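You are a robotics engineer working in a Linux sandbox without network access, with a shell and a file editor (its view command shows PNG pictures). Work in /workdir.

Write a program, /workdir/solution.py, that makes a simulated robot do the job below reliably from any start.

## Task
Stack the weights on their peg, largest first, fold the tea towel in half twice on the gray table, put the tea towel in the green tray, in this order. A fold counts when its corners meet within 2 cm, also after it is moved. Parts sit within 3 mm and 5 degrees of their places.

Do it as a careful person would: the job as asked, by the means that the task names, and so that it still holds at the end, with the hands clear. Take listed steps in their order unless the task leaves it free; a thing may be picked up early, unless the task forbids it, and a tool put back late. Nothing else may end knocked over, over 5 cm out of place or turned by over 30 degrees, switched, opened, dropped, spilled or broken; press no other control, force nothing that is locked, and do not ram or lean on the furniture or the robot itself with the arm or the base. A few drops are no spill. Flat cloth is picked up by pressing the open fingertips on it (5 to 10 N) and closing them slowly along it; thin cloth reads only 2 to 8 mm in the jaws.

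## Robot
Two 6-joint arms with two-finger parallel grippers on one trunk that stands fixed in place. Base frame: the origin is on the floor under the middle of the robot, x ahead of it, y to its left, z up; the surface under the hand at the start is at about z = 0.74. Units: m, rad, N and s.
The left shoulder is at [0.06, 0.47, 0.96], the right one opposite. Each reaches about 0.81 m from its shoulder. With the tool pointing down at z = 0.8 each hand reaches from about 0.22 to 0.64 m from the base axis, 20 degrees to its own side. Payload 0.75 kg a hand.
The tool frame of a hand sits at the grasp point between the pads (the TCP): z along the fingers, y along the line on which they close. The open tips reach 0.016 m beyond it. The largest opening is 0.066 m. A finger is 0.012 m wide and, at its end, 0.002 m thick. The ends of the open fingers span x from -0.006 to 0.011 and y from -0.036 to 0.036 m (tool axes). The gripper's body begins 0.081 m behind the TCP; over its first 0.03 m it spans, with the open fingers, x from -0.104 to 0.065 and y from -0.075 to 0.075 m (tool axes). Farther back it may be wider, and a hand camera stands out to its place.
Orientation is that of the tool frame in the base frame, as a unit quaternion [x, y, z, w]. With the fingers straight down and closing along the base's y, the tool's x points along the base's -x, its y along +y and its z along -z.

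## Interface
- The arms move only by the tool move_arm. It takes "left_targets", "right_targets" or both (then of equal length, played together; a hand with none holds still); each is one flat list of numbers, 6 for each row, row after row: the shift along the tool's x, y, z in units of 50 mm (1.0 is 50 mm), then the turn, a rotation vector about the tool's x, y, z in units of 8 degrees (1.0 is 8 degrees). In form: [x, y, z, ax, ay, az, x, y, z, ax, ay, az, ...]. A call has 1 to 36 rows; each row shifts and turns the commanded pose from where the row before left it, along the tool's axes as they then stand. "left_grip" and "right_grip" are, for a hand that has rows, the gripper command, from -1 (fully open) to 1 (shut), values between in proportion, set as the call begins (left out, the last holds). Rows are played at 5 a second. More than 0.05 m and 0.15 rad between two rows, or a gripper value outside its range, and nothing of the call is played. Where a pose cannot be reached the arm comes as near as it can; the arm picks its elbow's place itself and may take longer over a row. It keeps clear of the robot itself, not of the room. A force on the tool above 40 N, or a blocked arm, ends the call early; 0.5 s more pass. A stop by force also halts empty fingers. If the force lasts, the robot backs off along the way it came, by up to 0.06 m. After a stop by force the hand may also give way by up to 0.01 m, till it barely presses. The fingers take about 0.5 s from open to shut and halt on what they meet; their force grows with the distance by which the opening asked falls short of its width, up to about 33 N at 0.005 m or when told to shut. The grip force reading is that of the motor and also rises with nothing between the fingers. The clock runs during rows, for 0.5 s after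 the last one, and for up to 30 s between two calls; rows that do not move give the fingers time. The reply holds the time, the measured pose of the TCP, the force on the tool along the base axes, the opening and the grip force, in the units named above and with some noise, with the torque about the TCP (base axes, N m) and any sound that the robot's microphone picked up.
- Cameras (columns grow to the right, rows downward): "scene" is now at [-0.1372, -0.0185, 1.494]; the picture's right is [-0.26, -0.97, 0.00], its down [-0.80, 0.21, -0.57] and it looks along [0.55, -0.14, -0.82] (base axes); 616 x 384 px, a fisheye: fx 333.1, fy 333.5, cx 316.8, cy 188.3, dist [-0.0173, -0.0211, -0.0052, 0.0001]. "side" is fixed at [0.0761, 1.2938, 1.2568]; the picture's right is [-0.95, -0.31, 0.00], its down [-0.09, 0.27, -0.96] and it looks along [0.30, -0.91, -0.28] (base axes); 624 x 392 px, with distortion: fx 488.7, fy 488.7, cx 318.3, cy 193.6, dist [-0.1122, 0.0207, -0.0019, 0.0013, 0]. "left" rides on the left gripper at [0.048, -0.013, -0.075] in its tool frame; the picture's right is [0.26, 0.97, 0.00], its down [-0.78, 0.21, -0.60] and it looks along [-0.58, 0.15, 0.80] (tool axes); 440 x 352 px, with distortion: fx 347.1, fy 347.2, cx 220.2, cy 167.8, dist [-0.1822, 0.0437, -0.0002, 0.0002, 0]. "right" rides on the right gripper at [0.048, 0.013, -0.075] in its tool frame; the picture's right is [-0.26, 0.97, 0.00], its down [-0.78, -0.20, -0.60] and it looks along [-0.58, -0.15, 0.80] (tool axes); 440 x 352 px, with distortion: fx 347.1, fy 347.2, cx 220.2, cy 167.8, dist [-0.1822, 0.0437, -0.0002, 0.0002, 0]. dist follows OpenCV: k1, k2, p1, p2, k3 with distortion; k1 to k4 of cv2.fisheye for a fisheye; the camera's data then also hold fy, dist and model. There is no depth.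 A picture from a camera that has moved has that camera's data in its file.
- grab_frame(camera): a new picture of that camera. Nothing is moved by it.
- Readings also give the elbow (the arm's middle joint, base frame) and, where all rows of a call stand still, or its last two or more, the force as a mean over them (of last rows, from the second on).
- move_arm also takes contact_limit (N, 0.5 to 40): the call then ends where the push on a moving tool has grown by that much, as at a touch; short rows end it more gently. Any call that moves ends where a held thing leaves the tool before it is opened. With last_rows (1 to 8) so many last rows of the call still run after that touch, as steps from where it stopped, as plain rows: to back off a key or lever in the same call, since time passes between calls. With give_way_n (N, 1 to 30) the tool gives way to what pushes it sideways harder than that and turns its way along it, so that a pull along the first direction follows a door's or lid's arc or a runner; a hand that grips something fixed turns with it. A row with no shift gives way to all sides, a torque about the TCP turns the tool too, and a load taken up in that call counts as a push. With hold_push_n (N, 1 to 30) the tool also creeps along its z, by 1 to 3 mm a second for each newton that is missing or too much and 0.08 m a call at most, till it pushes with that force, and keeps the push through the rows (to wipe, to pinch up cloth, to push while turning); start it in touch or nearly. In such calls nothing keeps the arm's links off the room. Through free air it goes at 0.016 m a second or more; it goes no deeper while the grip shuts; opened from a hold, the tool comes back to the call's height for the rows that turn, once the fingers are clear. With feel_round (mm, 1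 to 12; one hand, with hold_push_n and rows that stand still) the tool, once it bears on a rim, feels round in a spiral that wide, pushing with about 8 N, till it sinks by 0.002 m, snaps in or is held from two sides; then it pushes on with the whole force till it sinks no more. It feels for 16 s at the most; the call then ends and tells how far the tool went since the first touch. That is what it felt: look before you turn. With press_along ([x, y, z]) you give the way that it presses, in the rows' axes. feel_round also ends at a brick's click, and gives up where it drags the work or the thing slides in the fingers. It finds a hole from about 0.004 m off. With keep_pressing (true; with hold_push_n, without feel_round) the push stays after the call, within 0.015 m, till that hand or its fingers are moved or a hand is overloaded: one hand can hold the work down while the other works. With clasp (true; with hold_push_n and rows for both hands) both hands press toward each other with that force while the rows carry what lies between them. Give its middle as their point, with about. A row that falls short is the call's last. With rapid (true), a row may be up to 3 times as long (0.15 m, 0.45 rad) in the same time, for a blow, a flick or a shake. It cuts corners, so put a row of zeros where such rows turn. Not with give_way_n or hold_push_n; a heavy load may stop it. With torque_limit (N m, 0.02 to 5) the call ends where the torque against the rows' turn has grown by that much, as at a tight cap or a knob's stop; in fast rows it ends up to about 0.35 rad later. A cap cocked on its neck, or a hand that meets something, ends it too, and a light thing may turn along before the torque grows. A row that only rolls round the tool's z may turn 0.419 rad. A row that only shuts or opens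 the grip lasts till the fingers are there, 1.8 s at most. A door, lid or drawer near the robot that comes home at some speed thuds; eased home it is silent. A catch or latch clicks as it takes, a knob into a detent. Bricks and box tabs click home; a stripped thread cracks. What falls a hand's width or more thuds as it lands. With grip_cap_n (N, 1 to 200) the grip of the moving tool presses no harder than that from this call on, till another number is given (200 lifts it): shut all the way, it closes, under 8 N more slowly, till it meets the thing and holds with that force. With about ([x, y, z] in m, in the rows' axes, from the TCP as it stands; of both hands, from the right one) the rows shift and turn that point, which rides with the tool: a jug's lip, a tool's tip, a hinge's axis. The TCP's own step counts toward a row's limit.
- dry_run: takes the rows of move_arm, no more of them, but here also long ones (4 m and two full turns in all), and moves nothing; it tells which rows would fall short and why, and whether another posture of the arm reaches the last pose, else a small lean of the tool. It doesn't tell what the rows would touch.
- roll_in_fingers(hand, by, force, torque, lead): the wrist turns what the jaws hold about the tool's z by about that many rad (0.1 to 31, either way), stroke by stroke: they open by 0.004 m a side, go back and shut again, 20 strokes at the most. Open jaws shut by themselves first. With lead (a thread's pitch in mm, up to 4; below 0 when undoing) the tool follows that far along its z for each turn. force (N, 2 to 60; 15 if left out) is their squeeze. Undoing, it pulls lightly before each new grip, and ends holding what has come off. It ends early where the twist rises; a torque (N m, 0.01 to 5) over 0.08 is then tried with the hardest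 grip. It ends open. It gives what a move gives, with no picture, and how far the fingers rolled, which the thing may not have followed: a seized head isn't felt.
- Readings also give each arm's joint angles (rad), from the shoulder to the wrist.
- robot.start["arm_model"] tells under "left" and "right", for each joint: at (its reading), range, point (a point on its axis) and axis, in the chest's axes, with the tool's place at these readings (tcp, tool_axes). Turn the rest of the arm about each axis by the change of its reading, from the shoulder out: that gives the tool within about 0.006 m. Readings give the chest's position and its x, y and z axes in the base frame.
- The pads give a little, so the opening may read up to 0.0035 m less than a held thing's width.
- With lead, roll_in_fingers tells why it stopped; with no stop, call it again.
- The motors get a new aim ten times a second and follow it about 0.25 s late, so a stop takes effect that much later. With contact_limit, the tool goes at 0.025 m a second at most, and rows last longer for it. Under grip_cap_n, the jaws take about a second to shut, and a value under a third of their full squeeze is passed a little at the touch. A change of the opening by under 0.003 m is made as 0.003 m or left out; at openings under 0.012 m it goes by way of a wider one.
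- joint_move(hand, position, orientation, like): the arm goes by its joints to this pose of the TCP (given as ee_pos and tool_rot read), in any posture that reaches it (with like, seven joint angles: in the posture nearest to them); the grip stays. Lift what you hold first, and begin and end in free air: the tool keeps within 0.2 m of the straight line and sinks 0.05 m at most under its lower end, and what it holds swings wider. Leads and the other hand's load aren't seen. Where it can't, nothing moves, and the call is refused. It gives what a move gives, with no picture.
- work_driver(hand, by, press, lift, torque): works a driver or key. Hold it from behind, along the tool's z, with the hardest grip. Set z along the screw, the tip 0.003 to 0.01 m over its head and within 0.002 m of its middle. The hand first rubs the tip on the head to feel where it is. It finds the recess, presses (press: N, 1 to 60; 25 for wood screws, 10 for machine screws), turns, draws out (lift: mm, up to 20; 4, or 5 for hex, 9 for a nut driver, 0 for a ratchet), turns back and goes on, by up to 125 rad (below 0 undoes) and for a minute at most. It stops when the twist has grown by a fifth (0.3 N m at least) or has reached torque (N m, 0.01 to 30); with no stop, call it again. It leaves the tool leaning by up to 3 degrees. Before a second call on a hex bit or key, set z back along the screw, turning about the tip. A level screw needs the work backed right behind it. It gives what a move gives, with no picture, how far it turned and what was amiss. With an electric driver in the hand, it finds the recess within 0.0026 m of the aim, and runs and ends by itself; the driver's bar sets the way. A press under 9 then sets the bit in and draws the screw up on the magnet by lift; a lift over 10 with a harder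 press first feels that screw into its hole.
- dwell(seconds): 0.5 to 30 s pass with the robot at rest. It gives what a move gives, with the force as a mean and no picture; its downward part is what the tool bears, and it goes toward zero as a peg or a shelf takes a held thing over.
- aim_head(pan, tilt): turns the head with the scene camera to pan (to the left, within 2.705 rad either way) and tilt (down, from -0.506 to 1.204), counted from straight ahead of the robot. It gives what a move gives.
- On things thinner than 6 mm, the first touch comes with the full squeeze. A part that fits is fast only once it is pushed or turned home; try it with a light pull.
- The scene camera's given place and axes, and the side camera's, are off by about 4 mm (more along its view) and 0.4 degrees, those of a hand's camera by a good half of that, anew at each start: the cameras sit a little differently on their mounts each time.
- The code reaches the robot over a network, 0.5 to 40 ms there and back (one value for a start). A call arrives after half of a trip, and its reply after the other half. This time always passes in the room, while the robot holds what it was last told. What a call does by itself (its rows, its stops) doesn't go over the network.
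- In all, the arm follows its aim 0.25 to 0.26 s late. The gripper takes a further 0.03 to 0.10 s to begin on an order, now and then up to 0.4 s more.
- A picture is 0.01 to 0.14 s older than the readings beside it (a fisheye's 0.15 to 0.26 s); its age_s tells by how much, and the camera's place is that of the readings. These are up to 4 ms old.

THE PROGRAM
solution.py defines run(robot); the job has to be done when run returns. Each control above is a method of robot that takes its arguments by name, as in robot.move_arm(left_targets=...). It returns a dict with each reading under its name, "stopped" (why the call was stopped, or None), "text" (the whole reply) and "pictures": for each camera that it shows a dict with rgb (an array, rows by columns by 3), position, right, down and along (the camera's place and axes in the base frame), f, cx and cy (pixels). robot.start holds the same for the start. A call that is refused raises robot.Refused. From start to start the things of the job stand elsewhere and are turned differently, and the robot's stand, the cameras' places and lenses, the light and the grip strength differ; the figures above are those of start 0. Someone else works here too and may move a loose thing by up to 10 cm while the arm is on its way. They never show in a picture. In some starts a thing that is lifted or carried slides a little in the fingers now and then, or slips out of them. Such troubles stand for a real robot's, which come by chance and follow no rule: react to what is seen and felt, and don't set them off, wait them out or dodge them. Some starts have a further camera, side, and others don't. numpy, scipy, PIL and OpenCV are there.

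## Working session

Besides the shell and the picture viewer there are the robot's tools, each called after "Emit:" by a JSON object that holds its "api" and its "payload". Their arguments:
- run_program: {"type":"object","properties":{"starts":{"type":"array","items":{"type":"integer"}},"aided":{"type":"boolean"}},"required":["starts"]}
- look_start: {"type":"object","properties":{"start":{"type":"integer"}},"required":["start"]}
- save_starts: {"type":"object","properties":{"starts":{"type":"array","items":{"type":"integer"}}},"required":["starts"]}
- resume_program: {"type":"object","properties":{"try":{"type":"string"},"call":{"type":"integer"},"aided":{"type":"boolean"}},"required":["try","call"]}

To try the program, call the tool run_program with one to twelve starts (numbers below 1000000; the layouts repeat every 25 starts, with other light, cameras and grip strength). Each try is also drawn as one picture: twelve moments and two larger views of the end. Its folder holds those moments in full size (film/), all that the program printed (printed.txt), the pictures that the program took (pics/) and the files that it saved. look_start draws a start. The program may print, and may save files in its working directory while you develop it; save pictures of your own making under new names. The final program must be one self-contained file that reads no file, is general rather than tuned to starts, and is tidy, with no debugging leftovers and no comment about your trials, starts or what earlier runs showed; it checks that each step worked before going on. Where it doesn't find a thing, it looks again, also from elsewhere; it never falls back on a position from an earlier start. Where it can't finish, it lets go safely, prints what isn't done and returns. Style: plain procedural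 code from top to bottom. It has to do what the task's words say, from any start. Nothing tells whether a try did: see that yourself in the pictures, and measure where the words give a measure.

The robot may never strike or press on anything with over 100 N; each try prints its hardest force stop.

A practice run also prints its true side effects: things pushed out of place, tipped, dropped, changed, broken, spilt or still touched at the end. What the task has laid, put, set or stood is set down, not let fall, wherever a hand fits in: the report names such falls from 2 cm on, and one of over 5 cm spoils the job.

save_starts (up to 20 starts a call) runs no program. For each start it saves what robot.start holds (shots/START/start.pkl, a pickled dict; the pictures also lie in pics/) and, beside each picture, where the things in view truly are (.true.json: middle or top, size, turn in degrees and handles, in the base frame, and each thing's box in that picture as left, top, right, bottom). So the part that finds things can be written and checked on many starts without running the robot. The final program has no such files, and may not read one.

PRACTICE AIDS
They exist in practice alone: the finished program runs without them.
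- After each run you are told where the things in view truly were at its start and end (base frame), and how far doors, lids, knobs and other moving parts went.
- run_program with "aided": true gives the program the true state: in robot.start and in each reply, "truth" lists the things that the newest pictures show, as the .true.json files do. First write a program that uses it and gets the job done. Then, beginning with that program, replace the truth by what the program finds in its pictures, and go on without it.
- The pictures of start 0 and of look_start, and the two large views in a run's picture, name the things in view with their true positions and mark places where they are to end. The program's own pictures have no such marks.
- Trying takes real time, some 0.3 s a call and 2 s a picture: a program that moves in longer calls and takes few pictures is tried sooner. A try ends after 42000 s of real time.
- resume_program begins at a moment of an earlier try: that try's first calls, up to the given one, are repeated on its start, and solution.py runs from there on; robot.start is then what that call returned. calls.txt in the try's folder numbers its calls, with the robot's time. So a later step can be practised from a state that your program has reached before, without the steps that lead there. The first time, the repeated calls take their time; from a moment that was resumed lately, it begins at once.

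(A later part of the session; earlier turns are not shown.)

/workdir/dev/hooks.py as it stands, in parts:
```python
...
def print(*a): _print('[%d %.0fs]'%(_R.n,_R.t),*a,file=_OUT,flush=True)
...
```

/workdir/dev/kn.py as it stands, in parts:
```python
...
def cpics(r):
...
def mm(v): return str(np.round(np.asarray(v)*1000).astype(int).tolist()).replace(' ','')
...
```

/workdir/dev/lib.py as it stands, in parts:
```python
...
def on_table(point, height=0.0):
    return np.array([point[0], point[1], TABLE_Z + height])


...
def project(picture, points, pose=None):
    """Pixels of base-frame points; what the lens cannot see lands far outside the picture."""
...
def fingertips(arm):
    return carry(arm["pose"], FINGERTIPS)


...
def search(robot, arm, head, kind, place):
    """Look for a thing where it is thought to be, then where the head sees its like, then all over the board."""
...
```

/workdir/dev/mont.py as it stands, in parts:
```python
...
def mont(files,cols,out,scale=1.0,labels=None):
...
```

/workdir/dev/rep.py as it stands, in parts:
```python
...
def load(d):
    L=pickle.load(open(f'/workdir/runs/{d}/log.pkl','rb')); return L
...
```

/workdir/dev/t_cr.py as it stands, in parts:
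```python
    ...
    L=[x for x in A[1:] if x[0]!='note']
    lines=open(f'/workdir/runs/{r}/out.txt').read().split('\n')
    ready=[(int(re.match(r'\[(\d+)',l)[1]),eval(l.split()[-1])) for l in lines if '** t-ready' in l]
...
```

View /workdir/view/a.png

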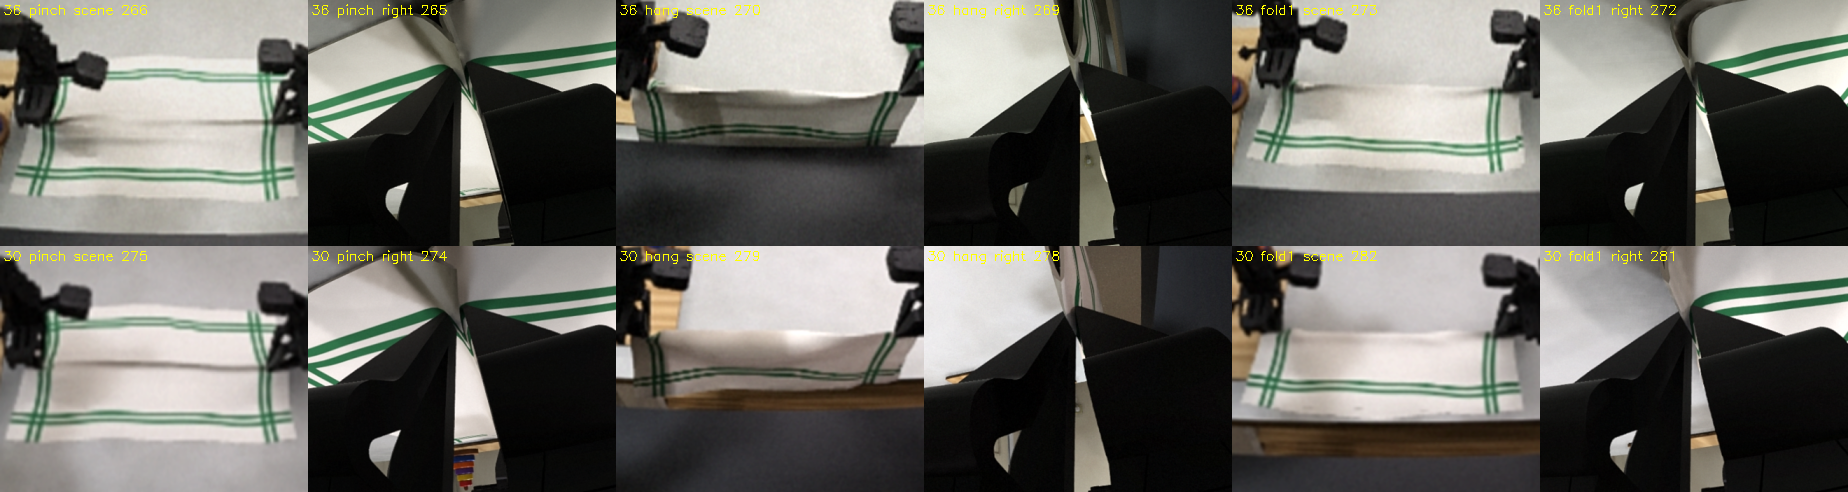

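```bash
cd /workdir/dev; cat > tg.py <<'E'
from kn import *
import glob
def tagsof(r):
    f=f'/tmp/tg_{r}.pkl'
    try: return pickle.load(open(f,'rb'))
    except Exception:
        arms,P,tags=cpics(r); pickle.dump(tags,open(f,'wb')); return tags
def each(runs):
    for d in sorted(sum((glob.glob(f'/workdir/runs/{r}_start*') for r in runs.split(',')),[])):
        lib.print=lambda *a:0
        yield d[14:],tagsof(d[14:])
E
cat > t_f1.py <<'E'
from tg import *
for r,T in each(sys.argv[1]):
    if 'fold1' not in T: continue
    o=[r.replace('_start',':')]
    for t in('pinch','hang','fold1'):
        if t not in T: continue
        C=T[t]['C']; L,R=[fingertips(a) for a in T[t]['arms']]; k=[0,2] if t=='hang' else [0]
        o.append(t+' L'+mm([(C[0]-L)[k],(C[3]-L)[k]]).replace('],[',' ').replace('[','').replace(']','')+' R'+mm([(C[1]-R)[k],(C[2]-R)[k]]).replace('],[',' ').replace('[','').replace(']',''))
        if t=='pinch': o.append('w%.1f,%.1f'%tuple(a['width']*1000 for a in T[t]['arms']))
    print(' | '.join(o))
E
python3 t_f1.py 029,030,031
```

```text
029:1 | pinch L-146 132 R-139 137 | w5.7,4.6 | fold1 L-142 -133 R-143 -135
029:11 | pinch L-137 141 R-139 138 | w3.2,6.6 | fold1 L-134 -129 R-140 -134
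029:12 | pinch L-142 107 R-141 139 | w2.1,3.1 | fold1 L-141 -100 R-139 -129
029:14 | pinch L-136 138 R-138 136 | w2.1,3.2 | fold1 L-133 -128 R-137 -136
029:16 | pinch L-141 130 R-140 135 | w4.8,4.6 | fold1 L-132 -129 R-146 -144
029:17 | pinch L-142 135 R-138 138 | w5.1,3.5 | fold1 L-138 -130 R-140 -134
029:22 | pinch L-138 138 R-136 139 | w2.2,1.9 | fold1 L-132 -130 R-140 -130
029:23 | pinch L-136 139 R-141 136 | w4.0,4.3 | fold1 L-130 -131 R-143 -139
029:3 | pinch L-141 137 R-135 140 | w2.0,2.0 | fold1 L-136 -126 R-137 -133
029:4 | pinch L-146 132 R-141 135 | w3.4,1.9 | fold1 L-144 -143 R-142 -138
029:6 | pinch L-143 133 R-144 132 | w4.6,1.8 | fold1 L-137 -131 R-146 -143
030:26 | pinch L-145 131 R-138 138 | w5.1,5.3 | fold1 L-141 -107 R-142 -139
030:27 | pinch L-140 138 R-134 141 | w7.4,4.2 | fold1 L-134 -131 R-136 -133
030:32 | pinch L-141 137 R-140 137 | w4.6,4.3 | fold1 L-140 -136 R-148 -146
030:33 | pinch L-143 131 R-136 138 | w4.1,5.8 | fold1 L-141 -137 R-141 -135
030:34 | pinch L-136 142 R-140 135 | w2.9,4.6 | fold1 L-130 -130 R-144 -140
030:38 | pinch L-142 134 R-138 136 | w2.0,1.7 | fold1 L-142 -143 R-142 -139
030:40 | pinch L-141 137 R-137 137 | w4.3,4.3 | fold1 L-138 -135 R-137 -134
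030:43 | pinch L-140 137 R-134 141 | w2.0,4.2 | fold1 L-135 -132 R-137 -132
030:44 | pinch L-143 135 R-141 135 | w4.2,4.9 | fold1 L-138 -131 R-145 -141
030:45 | pinch L-145 133 R-136 138 | w5.9,1.9 | fold1 L-131 -129 R-138 -135
030:46 | pinch L-139 139 R-140 135 | w6.0,4.7 | fold1 L-135 -130 R-141 -139
031:25 | pinch L-144 132 R-142 133 | w3.7,4.8 | hang L-3,-142 -2,-144 R-8,-147 0,-146 | fold1 L-136 -137 R-142 -140
031:28 | pinch L-140 137 R-136 143 | w5.5,3.1 | hang L-1,-144 20,-144 R-3,-141 37,-135 | fold1 L-127 -120 R-139 -137
031:30 | pinch L-148 128 R-145 129 | w2.5,5.3 | hang L-46,-131 38,-134 R-7,-147 -5,-147 | fold1 L-144 -143 R-150 -149
031:31 | pinch L-142 138 R-141 133 | w3.7,4.0 | hang L2,-143 5,-146 R-6,-145 -4,-145 | fold1 L-135 -133 R-146 -142
031:35 | pinch L-133 143 R-133 143 | w5.3,3.7 | hang L8,-144 18,-146 R0,-146 7,-146 | fold1 L-120 -117 R-136 -134
031:36 | pinch L-131 140 R-137 139 | w2.3,4.4 | hang L-20,-136 22,-123 R-10,-145 14,-145 | fold1 L-132 -93 R-141 -134
031:37 | pinch L-143 135 R-136 141 | w6.0,5.0 | hang L-8,-142 3,-144 R-4,-146 4,-144 | fold1 L-132 -133 R-138 -135
031:39 | pinch L-138 138 R-141 135 | w2.0,4.4 | hang L-13,-143 4,-145 R-5,-146 -1,-146 | fold1 L-130 -124 R-143 -141
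031:47 | pinch L-141 135 R-137 139 | w4.8,5.4 | hang L-16,-141 5,-144 R-6,-146 0,-146 | fold1 L-125 -126 R-139 -137
031:59 | pinch L-134 142 R-139 135 | w2.8,3.1 | hang L4,-144 9,-147 R-3,-145 0,-145 | fold1 L-131 -135 R-144 -143
031:65 | pinch L-142 137 R-138 136 | w4.4,4.3 | hang L-4,-142 5,-144 R-7,-147 -1,-147 | fold1 L-138 -134 R-138 -134
031:74 | pinch L-141 138 R-137 138 | w4.0,4.1 | hang L-12,-141 3,-144 R-3,-147 0,-146 | fold1 L-139 -140 R-138 -134
```

```bash
cd /workdir/dev; python3 tags.py 031 37,28,39 'fold1|r-open|r-shut|up|half|down' scene 6 0.7 0 335; cp ../view/a.png ../view/b.png;  python3 tags.py 031 37,28,39 'r-open|r-mid|r-in|r-shut|up' right 5 0.8 0 335
```

```text
17
18
```

View /workdir/view/b.png

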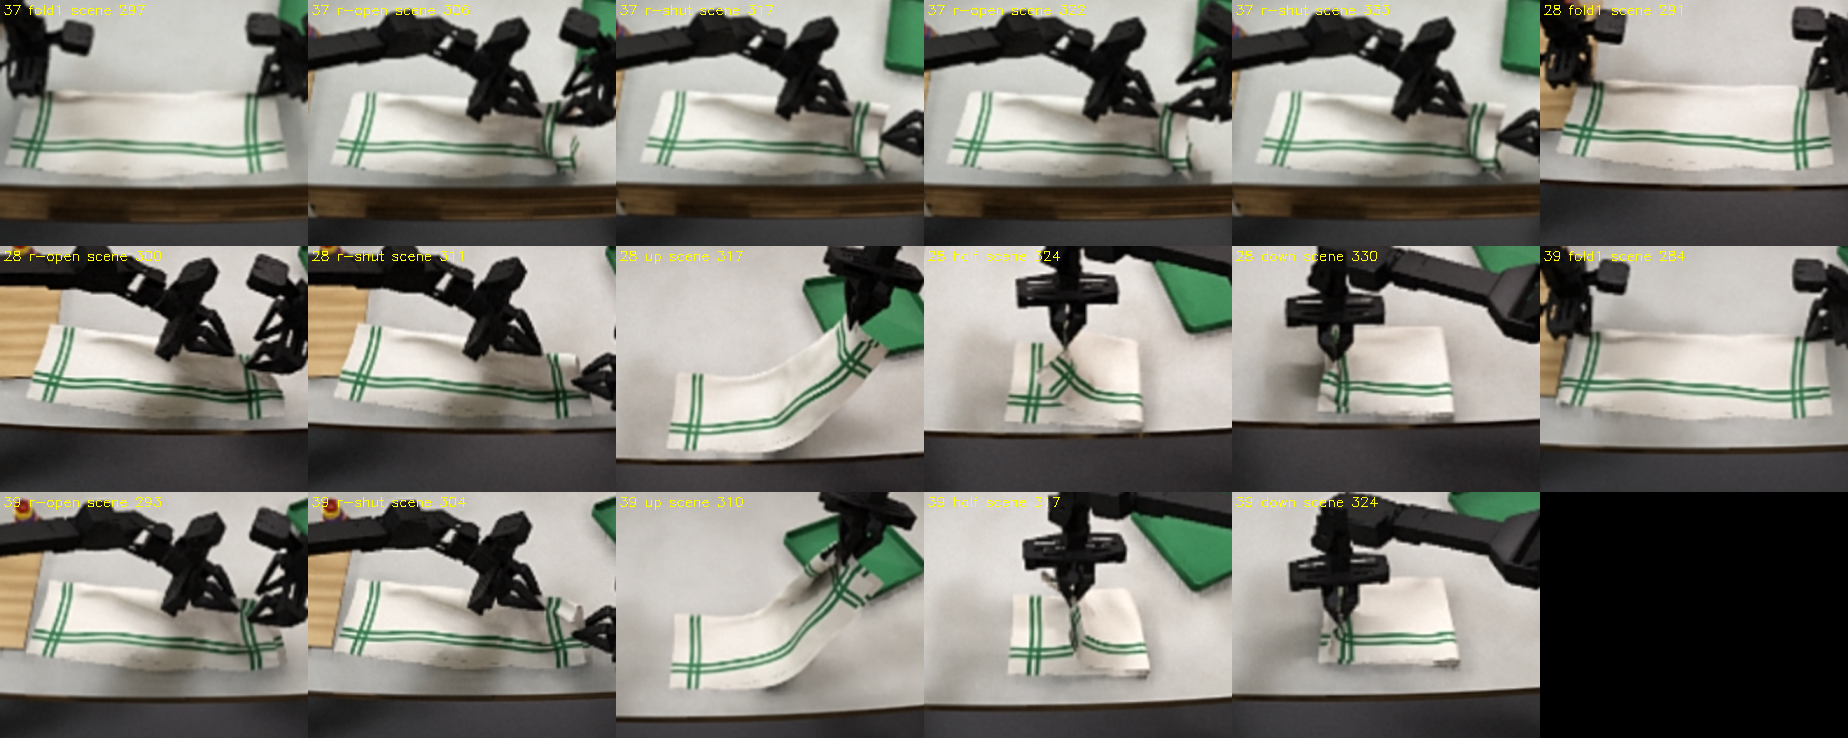

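View /workdir/view/a.png

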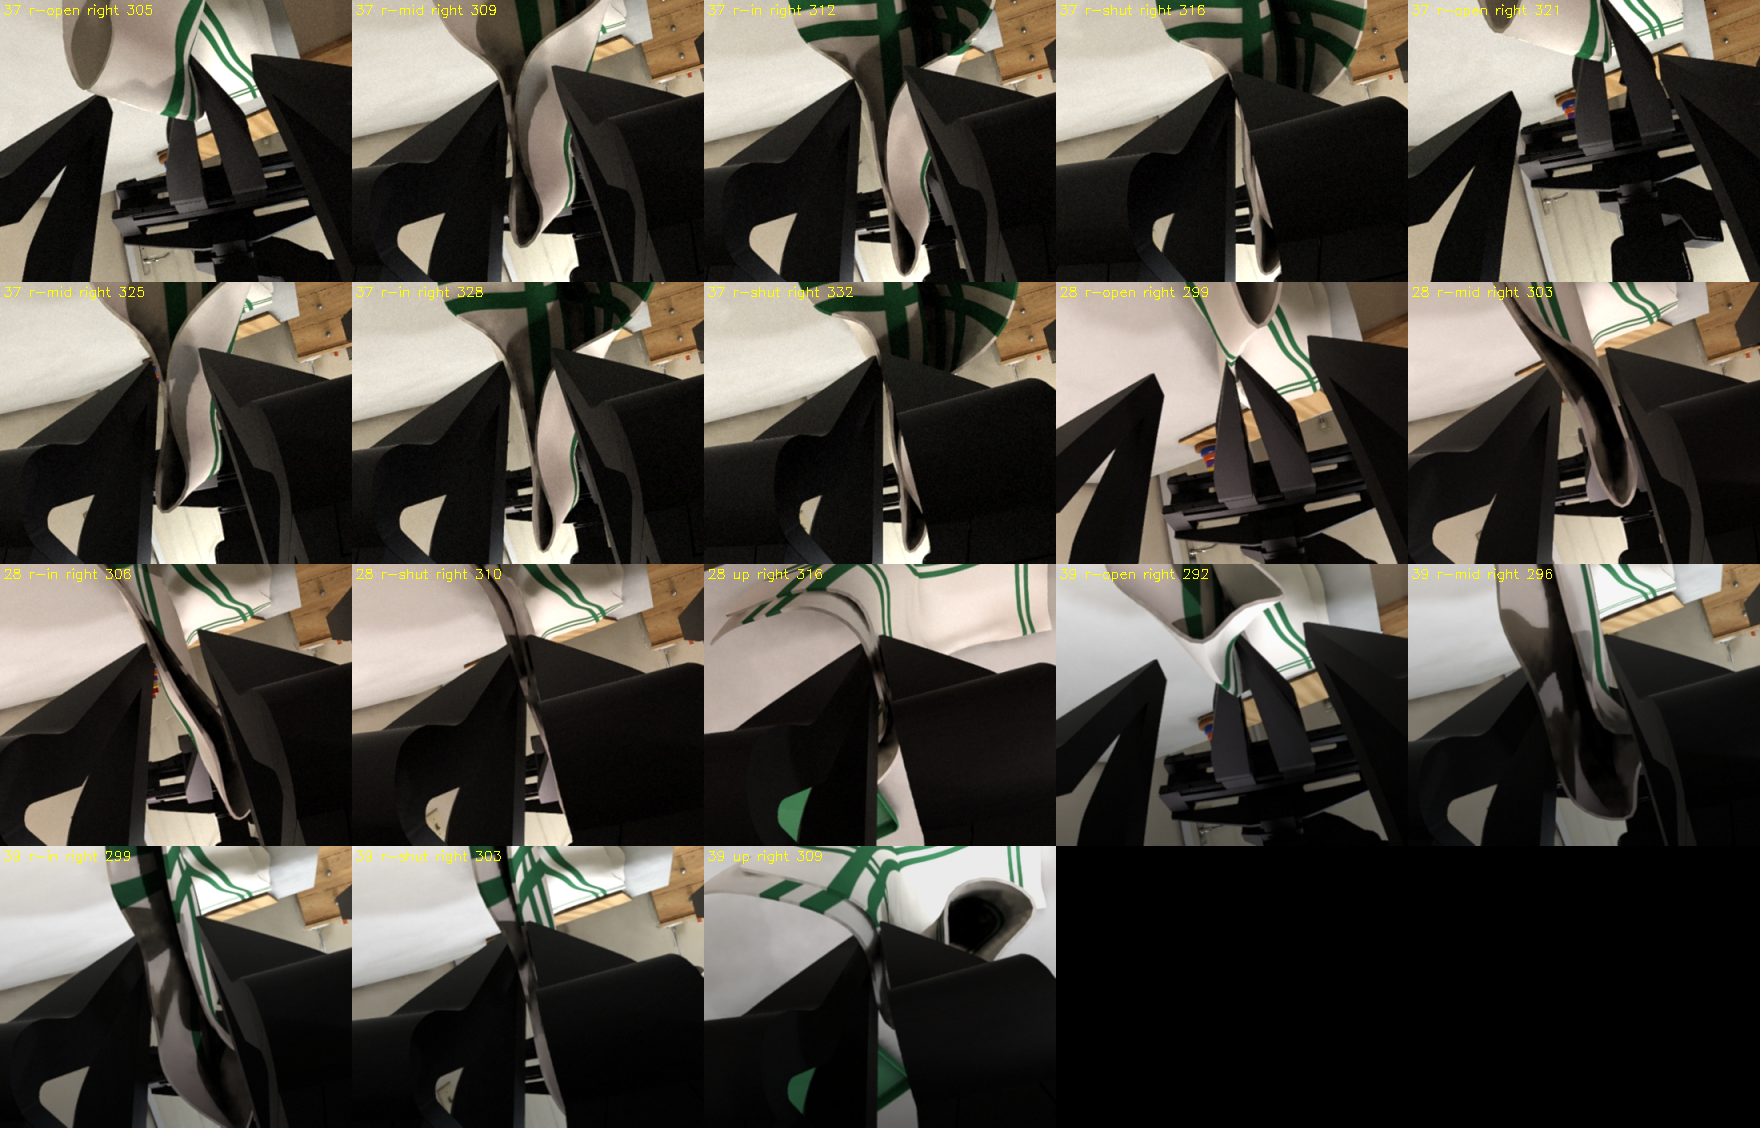

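```bash
cd /workdir/dev; cat > t_ho.py <<'E'
from tg import *
import re
for r,T in each(sys.argv[1]):
    if 'r-open' not in T: continue
    txt=open(f'/workdir/runs/{r}/out.txt').read(); pl=[float(x) for x in re.search(r'plan (.*)',txt)[1].split()]; c=on_table([max(pl[1],.265),pl[3]])
    o=[r.replace('_start',':')]
    if 'hang' in T:
        h=T['hang']; L,R=[fingertips(a) for a in h['arms']]; L0,R0=[fingertips(a) for a in T['pinch']['arms']]
        o.append('sag'+mm(h['T']['centre'][2]-(L[2]+R[2])/2)+' sp'+mm(np.linalg.norm(L-R)-np.linalg.norm(L0-R0))+' Fy%d,%d'%(h['arms'][0]['force'][1],h['arms'][1]['force'][1]))
    t=T['r-open']; L,R=[fingertips(a) for a in t['arms']]
    o.append('f1'+mm((T['fold1']['C'][1]-c)[:2])+' L'+mm(L-c)+' R'+mm(R-c)+' top'+mm(t['T']['top_z']-.74)+' C1'+mm(t['C'][1]-c)+' C2'+mm(t['C'][2]-c))
    t=T['r-shut']; R=fingertips(t['arms'][1]); o.append('R'+mm(R-c))
    if 'up' in T: t=T['up']; R=fingertips(t['arms'][1]); o.append('up'+mm(t['C'][1:3].mean(0)-R))
    if 'half' in T: t=T['half']; R=fingertips(t['arms'][1]); o.append('half'+mm(t['C'][1:3].mean(0)-R))
    m=re.search(r'held (\S+)\n',txt[txt.find('old out'):]); o.append(m[1] if m else '')
    print(' '.join(o))
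E
python3 t_ho.py 029,030,031
```

```text
029:1 f1[-6,10] L[40,87,109] R[33,68,129] top141 C1[0,6,12] C2[25,-4,4] R[19,40,61] up[-24,-50,-5] half[-65,-15,13] 
029:11 f1[-1,13] L[36,86,109] R[32,67,127] top140 C1[-5,10,7] C2[3,-3,4] R[19,40,63] up[-32,-47,-6] half[-60,5,6] 
029:12 f1[0,3] L[43,90,109] R[34,68,127] top143 C1[7,-1,10] C2[8,-6,6] R[23,36,63] up[-50,-46,-7] half[-73,-9,3] 
029:14 f1[2,11] L[41,89,111] R[34,67,128] top139 C1[12,7,6] C2[15,-8,7] R[24,39,60] up[-58,-28,10] half[-66,12,12] 
029:16 f1[-9,10] L[38,86,110] R[33,69,130] top142 C1[1,4,9] C2[1,-10,7] R[19,40,62] up[-41,-51,0] half[-72,4,17] 
029:17 f1[0,7] L[37,86,111] R[31,67,128] top147 C1[6,2,6] C2[9,-11,6] R[21,40,64] up[-33,-53,-4] half[-73,-13,13] 
029:22 f1[-3,12] L[38,87,109] R[33,68,129] top140 C1[4,6,11] C2[15,-10,7] R[16,42,63] up[-63,0,-103] half[-56,-23,-69] 
029:23 f1[-6,13] L[36,87,111] R[36,64,128] top146 C1[-3,5,9] C2[-2,-8,8] R[21,39,62] up[-37,-51,1] half[-70,7,17] 
029:3 f1[1,6] L[42,88,108] R[33,66,126] top140 C1[4,2,7] C2[6,-11,7] R[20,39,62] up[-45,-51,-6] half[-74,-5,11] 
029:4 f1[-5,7] L[41,89,109] R[34,69,130] top144 C1[4,5,13] C2[7,-9,9] R[19,38,61] up[-62,-18,17] half[-67,9,15] 
029:6 f1[-9,12] L[40,88,108] R[33,69,127] top136 C1[-8,6,9] C2[-6,-8,7] R[18,41,65] 
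030:26 f1[-4,9] L[41,88,110] R[33,69,128] top145 C1[8,6,12] C2[23,-5,5] R[22,39,64] up[-33,-47,-3] half[-66,-1,14] [1,0,-4]
030:27 f1[4,5] L[41,88,108] R[31,67,125] top138 C1[3,0,9] C2[7,-14,9] R[24,40,64] up[-29,-58,-3] half[-59,-41,17] [-7,0,-2]
030:32 f1[-10,8] L[39,88,108] R[32,70,128] top139 C1[1,5,8] C2[3,-9,9] R[22,41,64] up[-37,-55,-8] half[-77,1,11] [1,0,-11]
030:33 f1[-2,10] L[40,89,108] R[32,68,128] top142 C1[0,6,9] C2[5,-7,6] R[24,41,64] up[-34,-50,-4] half[-66,-5,16] [-4,0,-1]
030:34 f1[-5,17] L[37,87,110] R[34,67,127] top143 C1[-1,11,7] C2[2,-4,5] R[23,42,63] up[-52,-37,10] half[-66,27,15] [-3,0,-2]
030:38 f1[-5,8] L[40,88,110] R[33,68,127] top138 C1[9,4,7] C2[10,-8,5] R[23,41,63] up[-32,-54,-6] half[-76,3,12] [0,0,-9]
030:40 f1[2,8] L[41,87,109] R[34,67,127] top138 C1[7,4,10] C2[12,-10,9] R[22,40,63] up[-33,-54,-3] half[-68,11,19] [-3,0,1]
030:43 f1[2,11] L[41,89,108] R[32,67,127] top140 C1[8,4,9] C2[11,-10,9] R[21,41,64] up[-35,-51,-5] half[-57,12,3] [-2,0,-7]
030:44 f1[-7,18] L[39,88,110] R[31,67,128] top139 C1[-6,13,9] C2[-1,-2,7] R[22,40,63] up[-45,-41,1] half[-70,2,14] [3,0,-5]
030:45 f1[2,7] L[40,88,109] R[33,68,126] top138 C1[6,3,9] C2[9,-11,7] R[23,39,63] up[-38,-51,-2] half[-65,6,11] [-2,0,-5]
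030:46 f1[-2,14] L[37,88,108] R[33,66,126] top135 C1[4,9,5] C2[5,-5,5] R[22,39,65] up[-38,-46,-5] half[-75,-4,7] [-4,0,-8]
031:25 sag-74 sp0 Fy-2,1 f1[-3,10] L[38,88,109] R[34,67,129] top144 C1[7,6,10] C2[11,-8,6] R[22,39,65] up[-41,-49,-4] half[-73,-2,15] [-4,0,-5]
031:28 sag-71 sp3 Fy-3,4 f1[-1,11] L[42,89,108] R[33,67,128] top134 C1[-9,5,3] C2[-11,-7,1] R[22,38,63] up[-19,-66,-26] half[-41,43,-20] [-15,-1,-8]
031:30 sag-75 sp2 Fy-2,1 f1[-12,15] L[39,89,107] R[33,68,128] top139 C1[-3,11,8] C2[-2,0,4] R[22,41,63] up[-51,-43,0] half[-76,1,11] [-2,0,-5]
031:31 sag-71 sp1 Fy-4,3 f1[-8,13] L[37,87,110] R[33,67,129] top138 C1[-6,5,10] C2[-4,-8,8] R[21,40,64] up[-31,-56,-2] half[-73,0,18] [-3,0,1]
031:35 sag-73 sp1 Fy-3,2 f1[1,10] L[37,86,112] R[33,67,129] top140 C1[5,4,13] C2[11,-10,11] R[21,39,63] up[-32,-52,0] half[-62,-10,18] [-1,0,0]
031:36 sag-71 sp2 Fy-4,3 f1[-4,18] L[39,88,111] R[32,68,128] top141 C1[1,13,6] C2[0,6,3] R[23,39,65] up[-43,-46,-8] half[-64,16,1] [-6,0,-14]
031:37 sag-72 sp2 Fy-3,1 f1[-1,11] L[39,87,106] R[41,75,148] top139 C1[-33,27,26] C2[25,-1,1] R[21,38,62] up[-47,6,-113] half[-49,-46,-65] [-2,0,-14]
031:39 sag-73 sp3 Fy-2,2 f1[-6,20] L[37,88,108] R[32,69,129] top141 C1[-9,13,14] C2[-3,-2,10] R[22,39,64] up[-37,-47,0] half[-66,-2,17] [3,0,-3]
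031:47 sag-74 sp3 Fy-2,2 f1[0,15] L[36,86,110] R[31,66,130] top144 C1[-6,10,14] C2[-2,-4,11] R[21,41,64] up[-30,-50,-1] half[-64,1,17] [-3,0,-1]
031:59 sag-73 sp3 Fy-3,3 f1[-5,13] L[34,87,111] R[32,66,127] top145 C1[0,9,4] C2[0,-5,3] R[21,40,64] up[-32,-50,-3] half[-72,2,13] [-3,0,-3]
031:65 sag-72 sp2 Fy-3,4 f1[0,9] L[39,89,107] R[33,68,126] top142 C1[1,4,9] C2[4,-9,9] R[21,40,64] up[-33,-55,-3] half[-64,-31,18] [-5,0,0]
031:74 sag-73 sp2 Fy-3,1 f1[1,9] L[38,87,111] R[32,69,129] top140 C1[10,6,12] C2[18,-7,9] R[21,40,64] up[-39,-47,0] half[-67,-2,16] [-2,0,-3]
```

```bash
cd /workdir/dev; cat mkresume.py; cat > zoom.py <<'E'
# zoom.py run_start,run_start tags corner(0..3|L|R) size
from tg import *
ims=[];lb=[]
for r in sys.argv[1].split(','):
    T=tagsof(r.replace(':','_start'))
    for t in sys.argv[2].split(','):
        p=T[t]['scene']; w=sys.argv[3]; C=T[t]['C']
        c=(fingertips(T[t]['arms']['LR'.index(w)])*2+C[[0,3] if w=='L' else [1,2]].sum(0))/4 if t in('pinch','hang','fold1') else C[[0,3] if w=='L' else [1,2]].mean(0)+[.07,0,0]
        px=project(p,[c])[0]; k=int(p['f']*float(sys.argv[4])/np.linalg.norm(c-p['pose'][:3,3]))
        im=cv2.resize(cv2.getRectSubPix(bgr(p),(k,k),(float(px[0]),float(px[1]))),(420,420),interpolation=cv2.INTER_CUBIC).astype(float)
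        im=np.clip(im/np.percentile(im,98),0,1)**2*250; ims.append(im.astype(np.uint8)); lb.append(r+' '+t)
mont(ims,len(sys.argv[2].split(',')),'/workdir/view/a.png',1,lb)
E
python3 zoom.py 031:36,031:28,030:26 pinch,fold1,r-open L 0.3; cp ../view/a.png ../view/b.png; python3 zoom.py 031:36 hang,hang L 0.3
```

```text
# mkresume.py RUN CALL -> exp/res.py with resumed(robot) -> arms, head
from kn import *
import base64
run,call=sys.argv[1],int(sys.argv[2]); L=load(run); rob=types.SimpleNamespace(start=L[0][2]); arms=[make_arm(rob,h) for h in('left','right')]
cal=[r for n,k,r in L if n=='note' and k=='cal']
if cal:
    head=cal[-1]['head']
    for a,b in zip(arms,cal[-1]['arms']): a['errors']=b['errors']; a['white']=b.get('white')
else:
    s,SP=known_start(rob,arms); p=[r for n,k,r in L if n=='grab_frame' and k['camera']=='scene'][0]
    rob.grab_frame=lambda camera:p; lib.print=lambda *a:0; head=known_head(rob,s,SP)
    arms[0]['white']=np.median([white_of(r['pictures']['left']['rgb']) for n,k,r in L if n=='grab_frame' and k['camera']=='left'],0)
c=0;W=[]
for n,kw,r in L[1:]:
    if n=='note':
        if kw=='w': W.append(r)
        continue
    c+=1
    if c>call: break
    for a in arms:
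        if a['hand']+'_targets' in kw:
            for row in np.reshape(kw[a['hand']+'_targets'],(-1,6)): a['aim']=a['aim']@frame(row[:3]*.05,turn(row[3:]*np.radians(8)))
            take_reading(a,r)
            if r['stopped'] or any(k.startswith(a['hand']) and 'out of reach' in k for k in r): a['aim']=a['read']
b=base64.b64encode(pickle.dumps((arms,head,W[-4:]))).decode()
open('/workdir/exp/res.py','w').write(f"def resumed(robot):\n    import pickle,base64\n    return pickle.loads(base64.b64decode('{b}'))\n")
```

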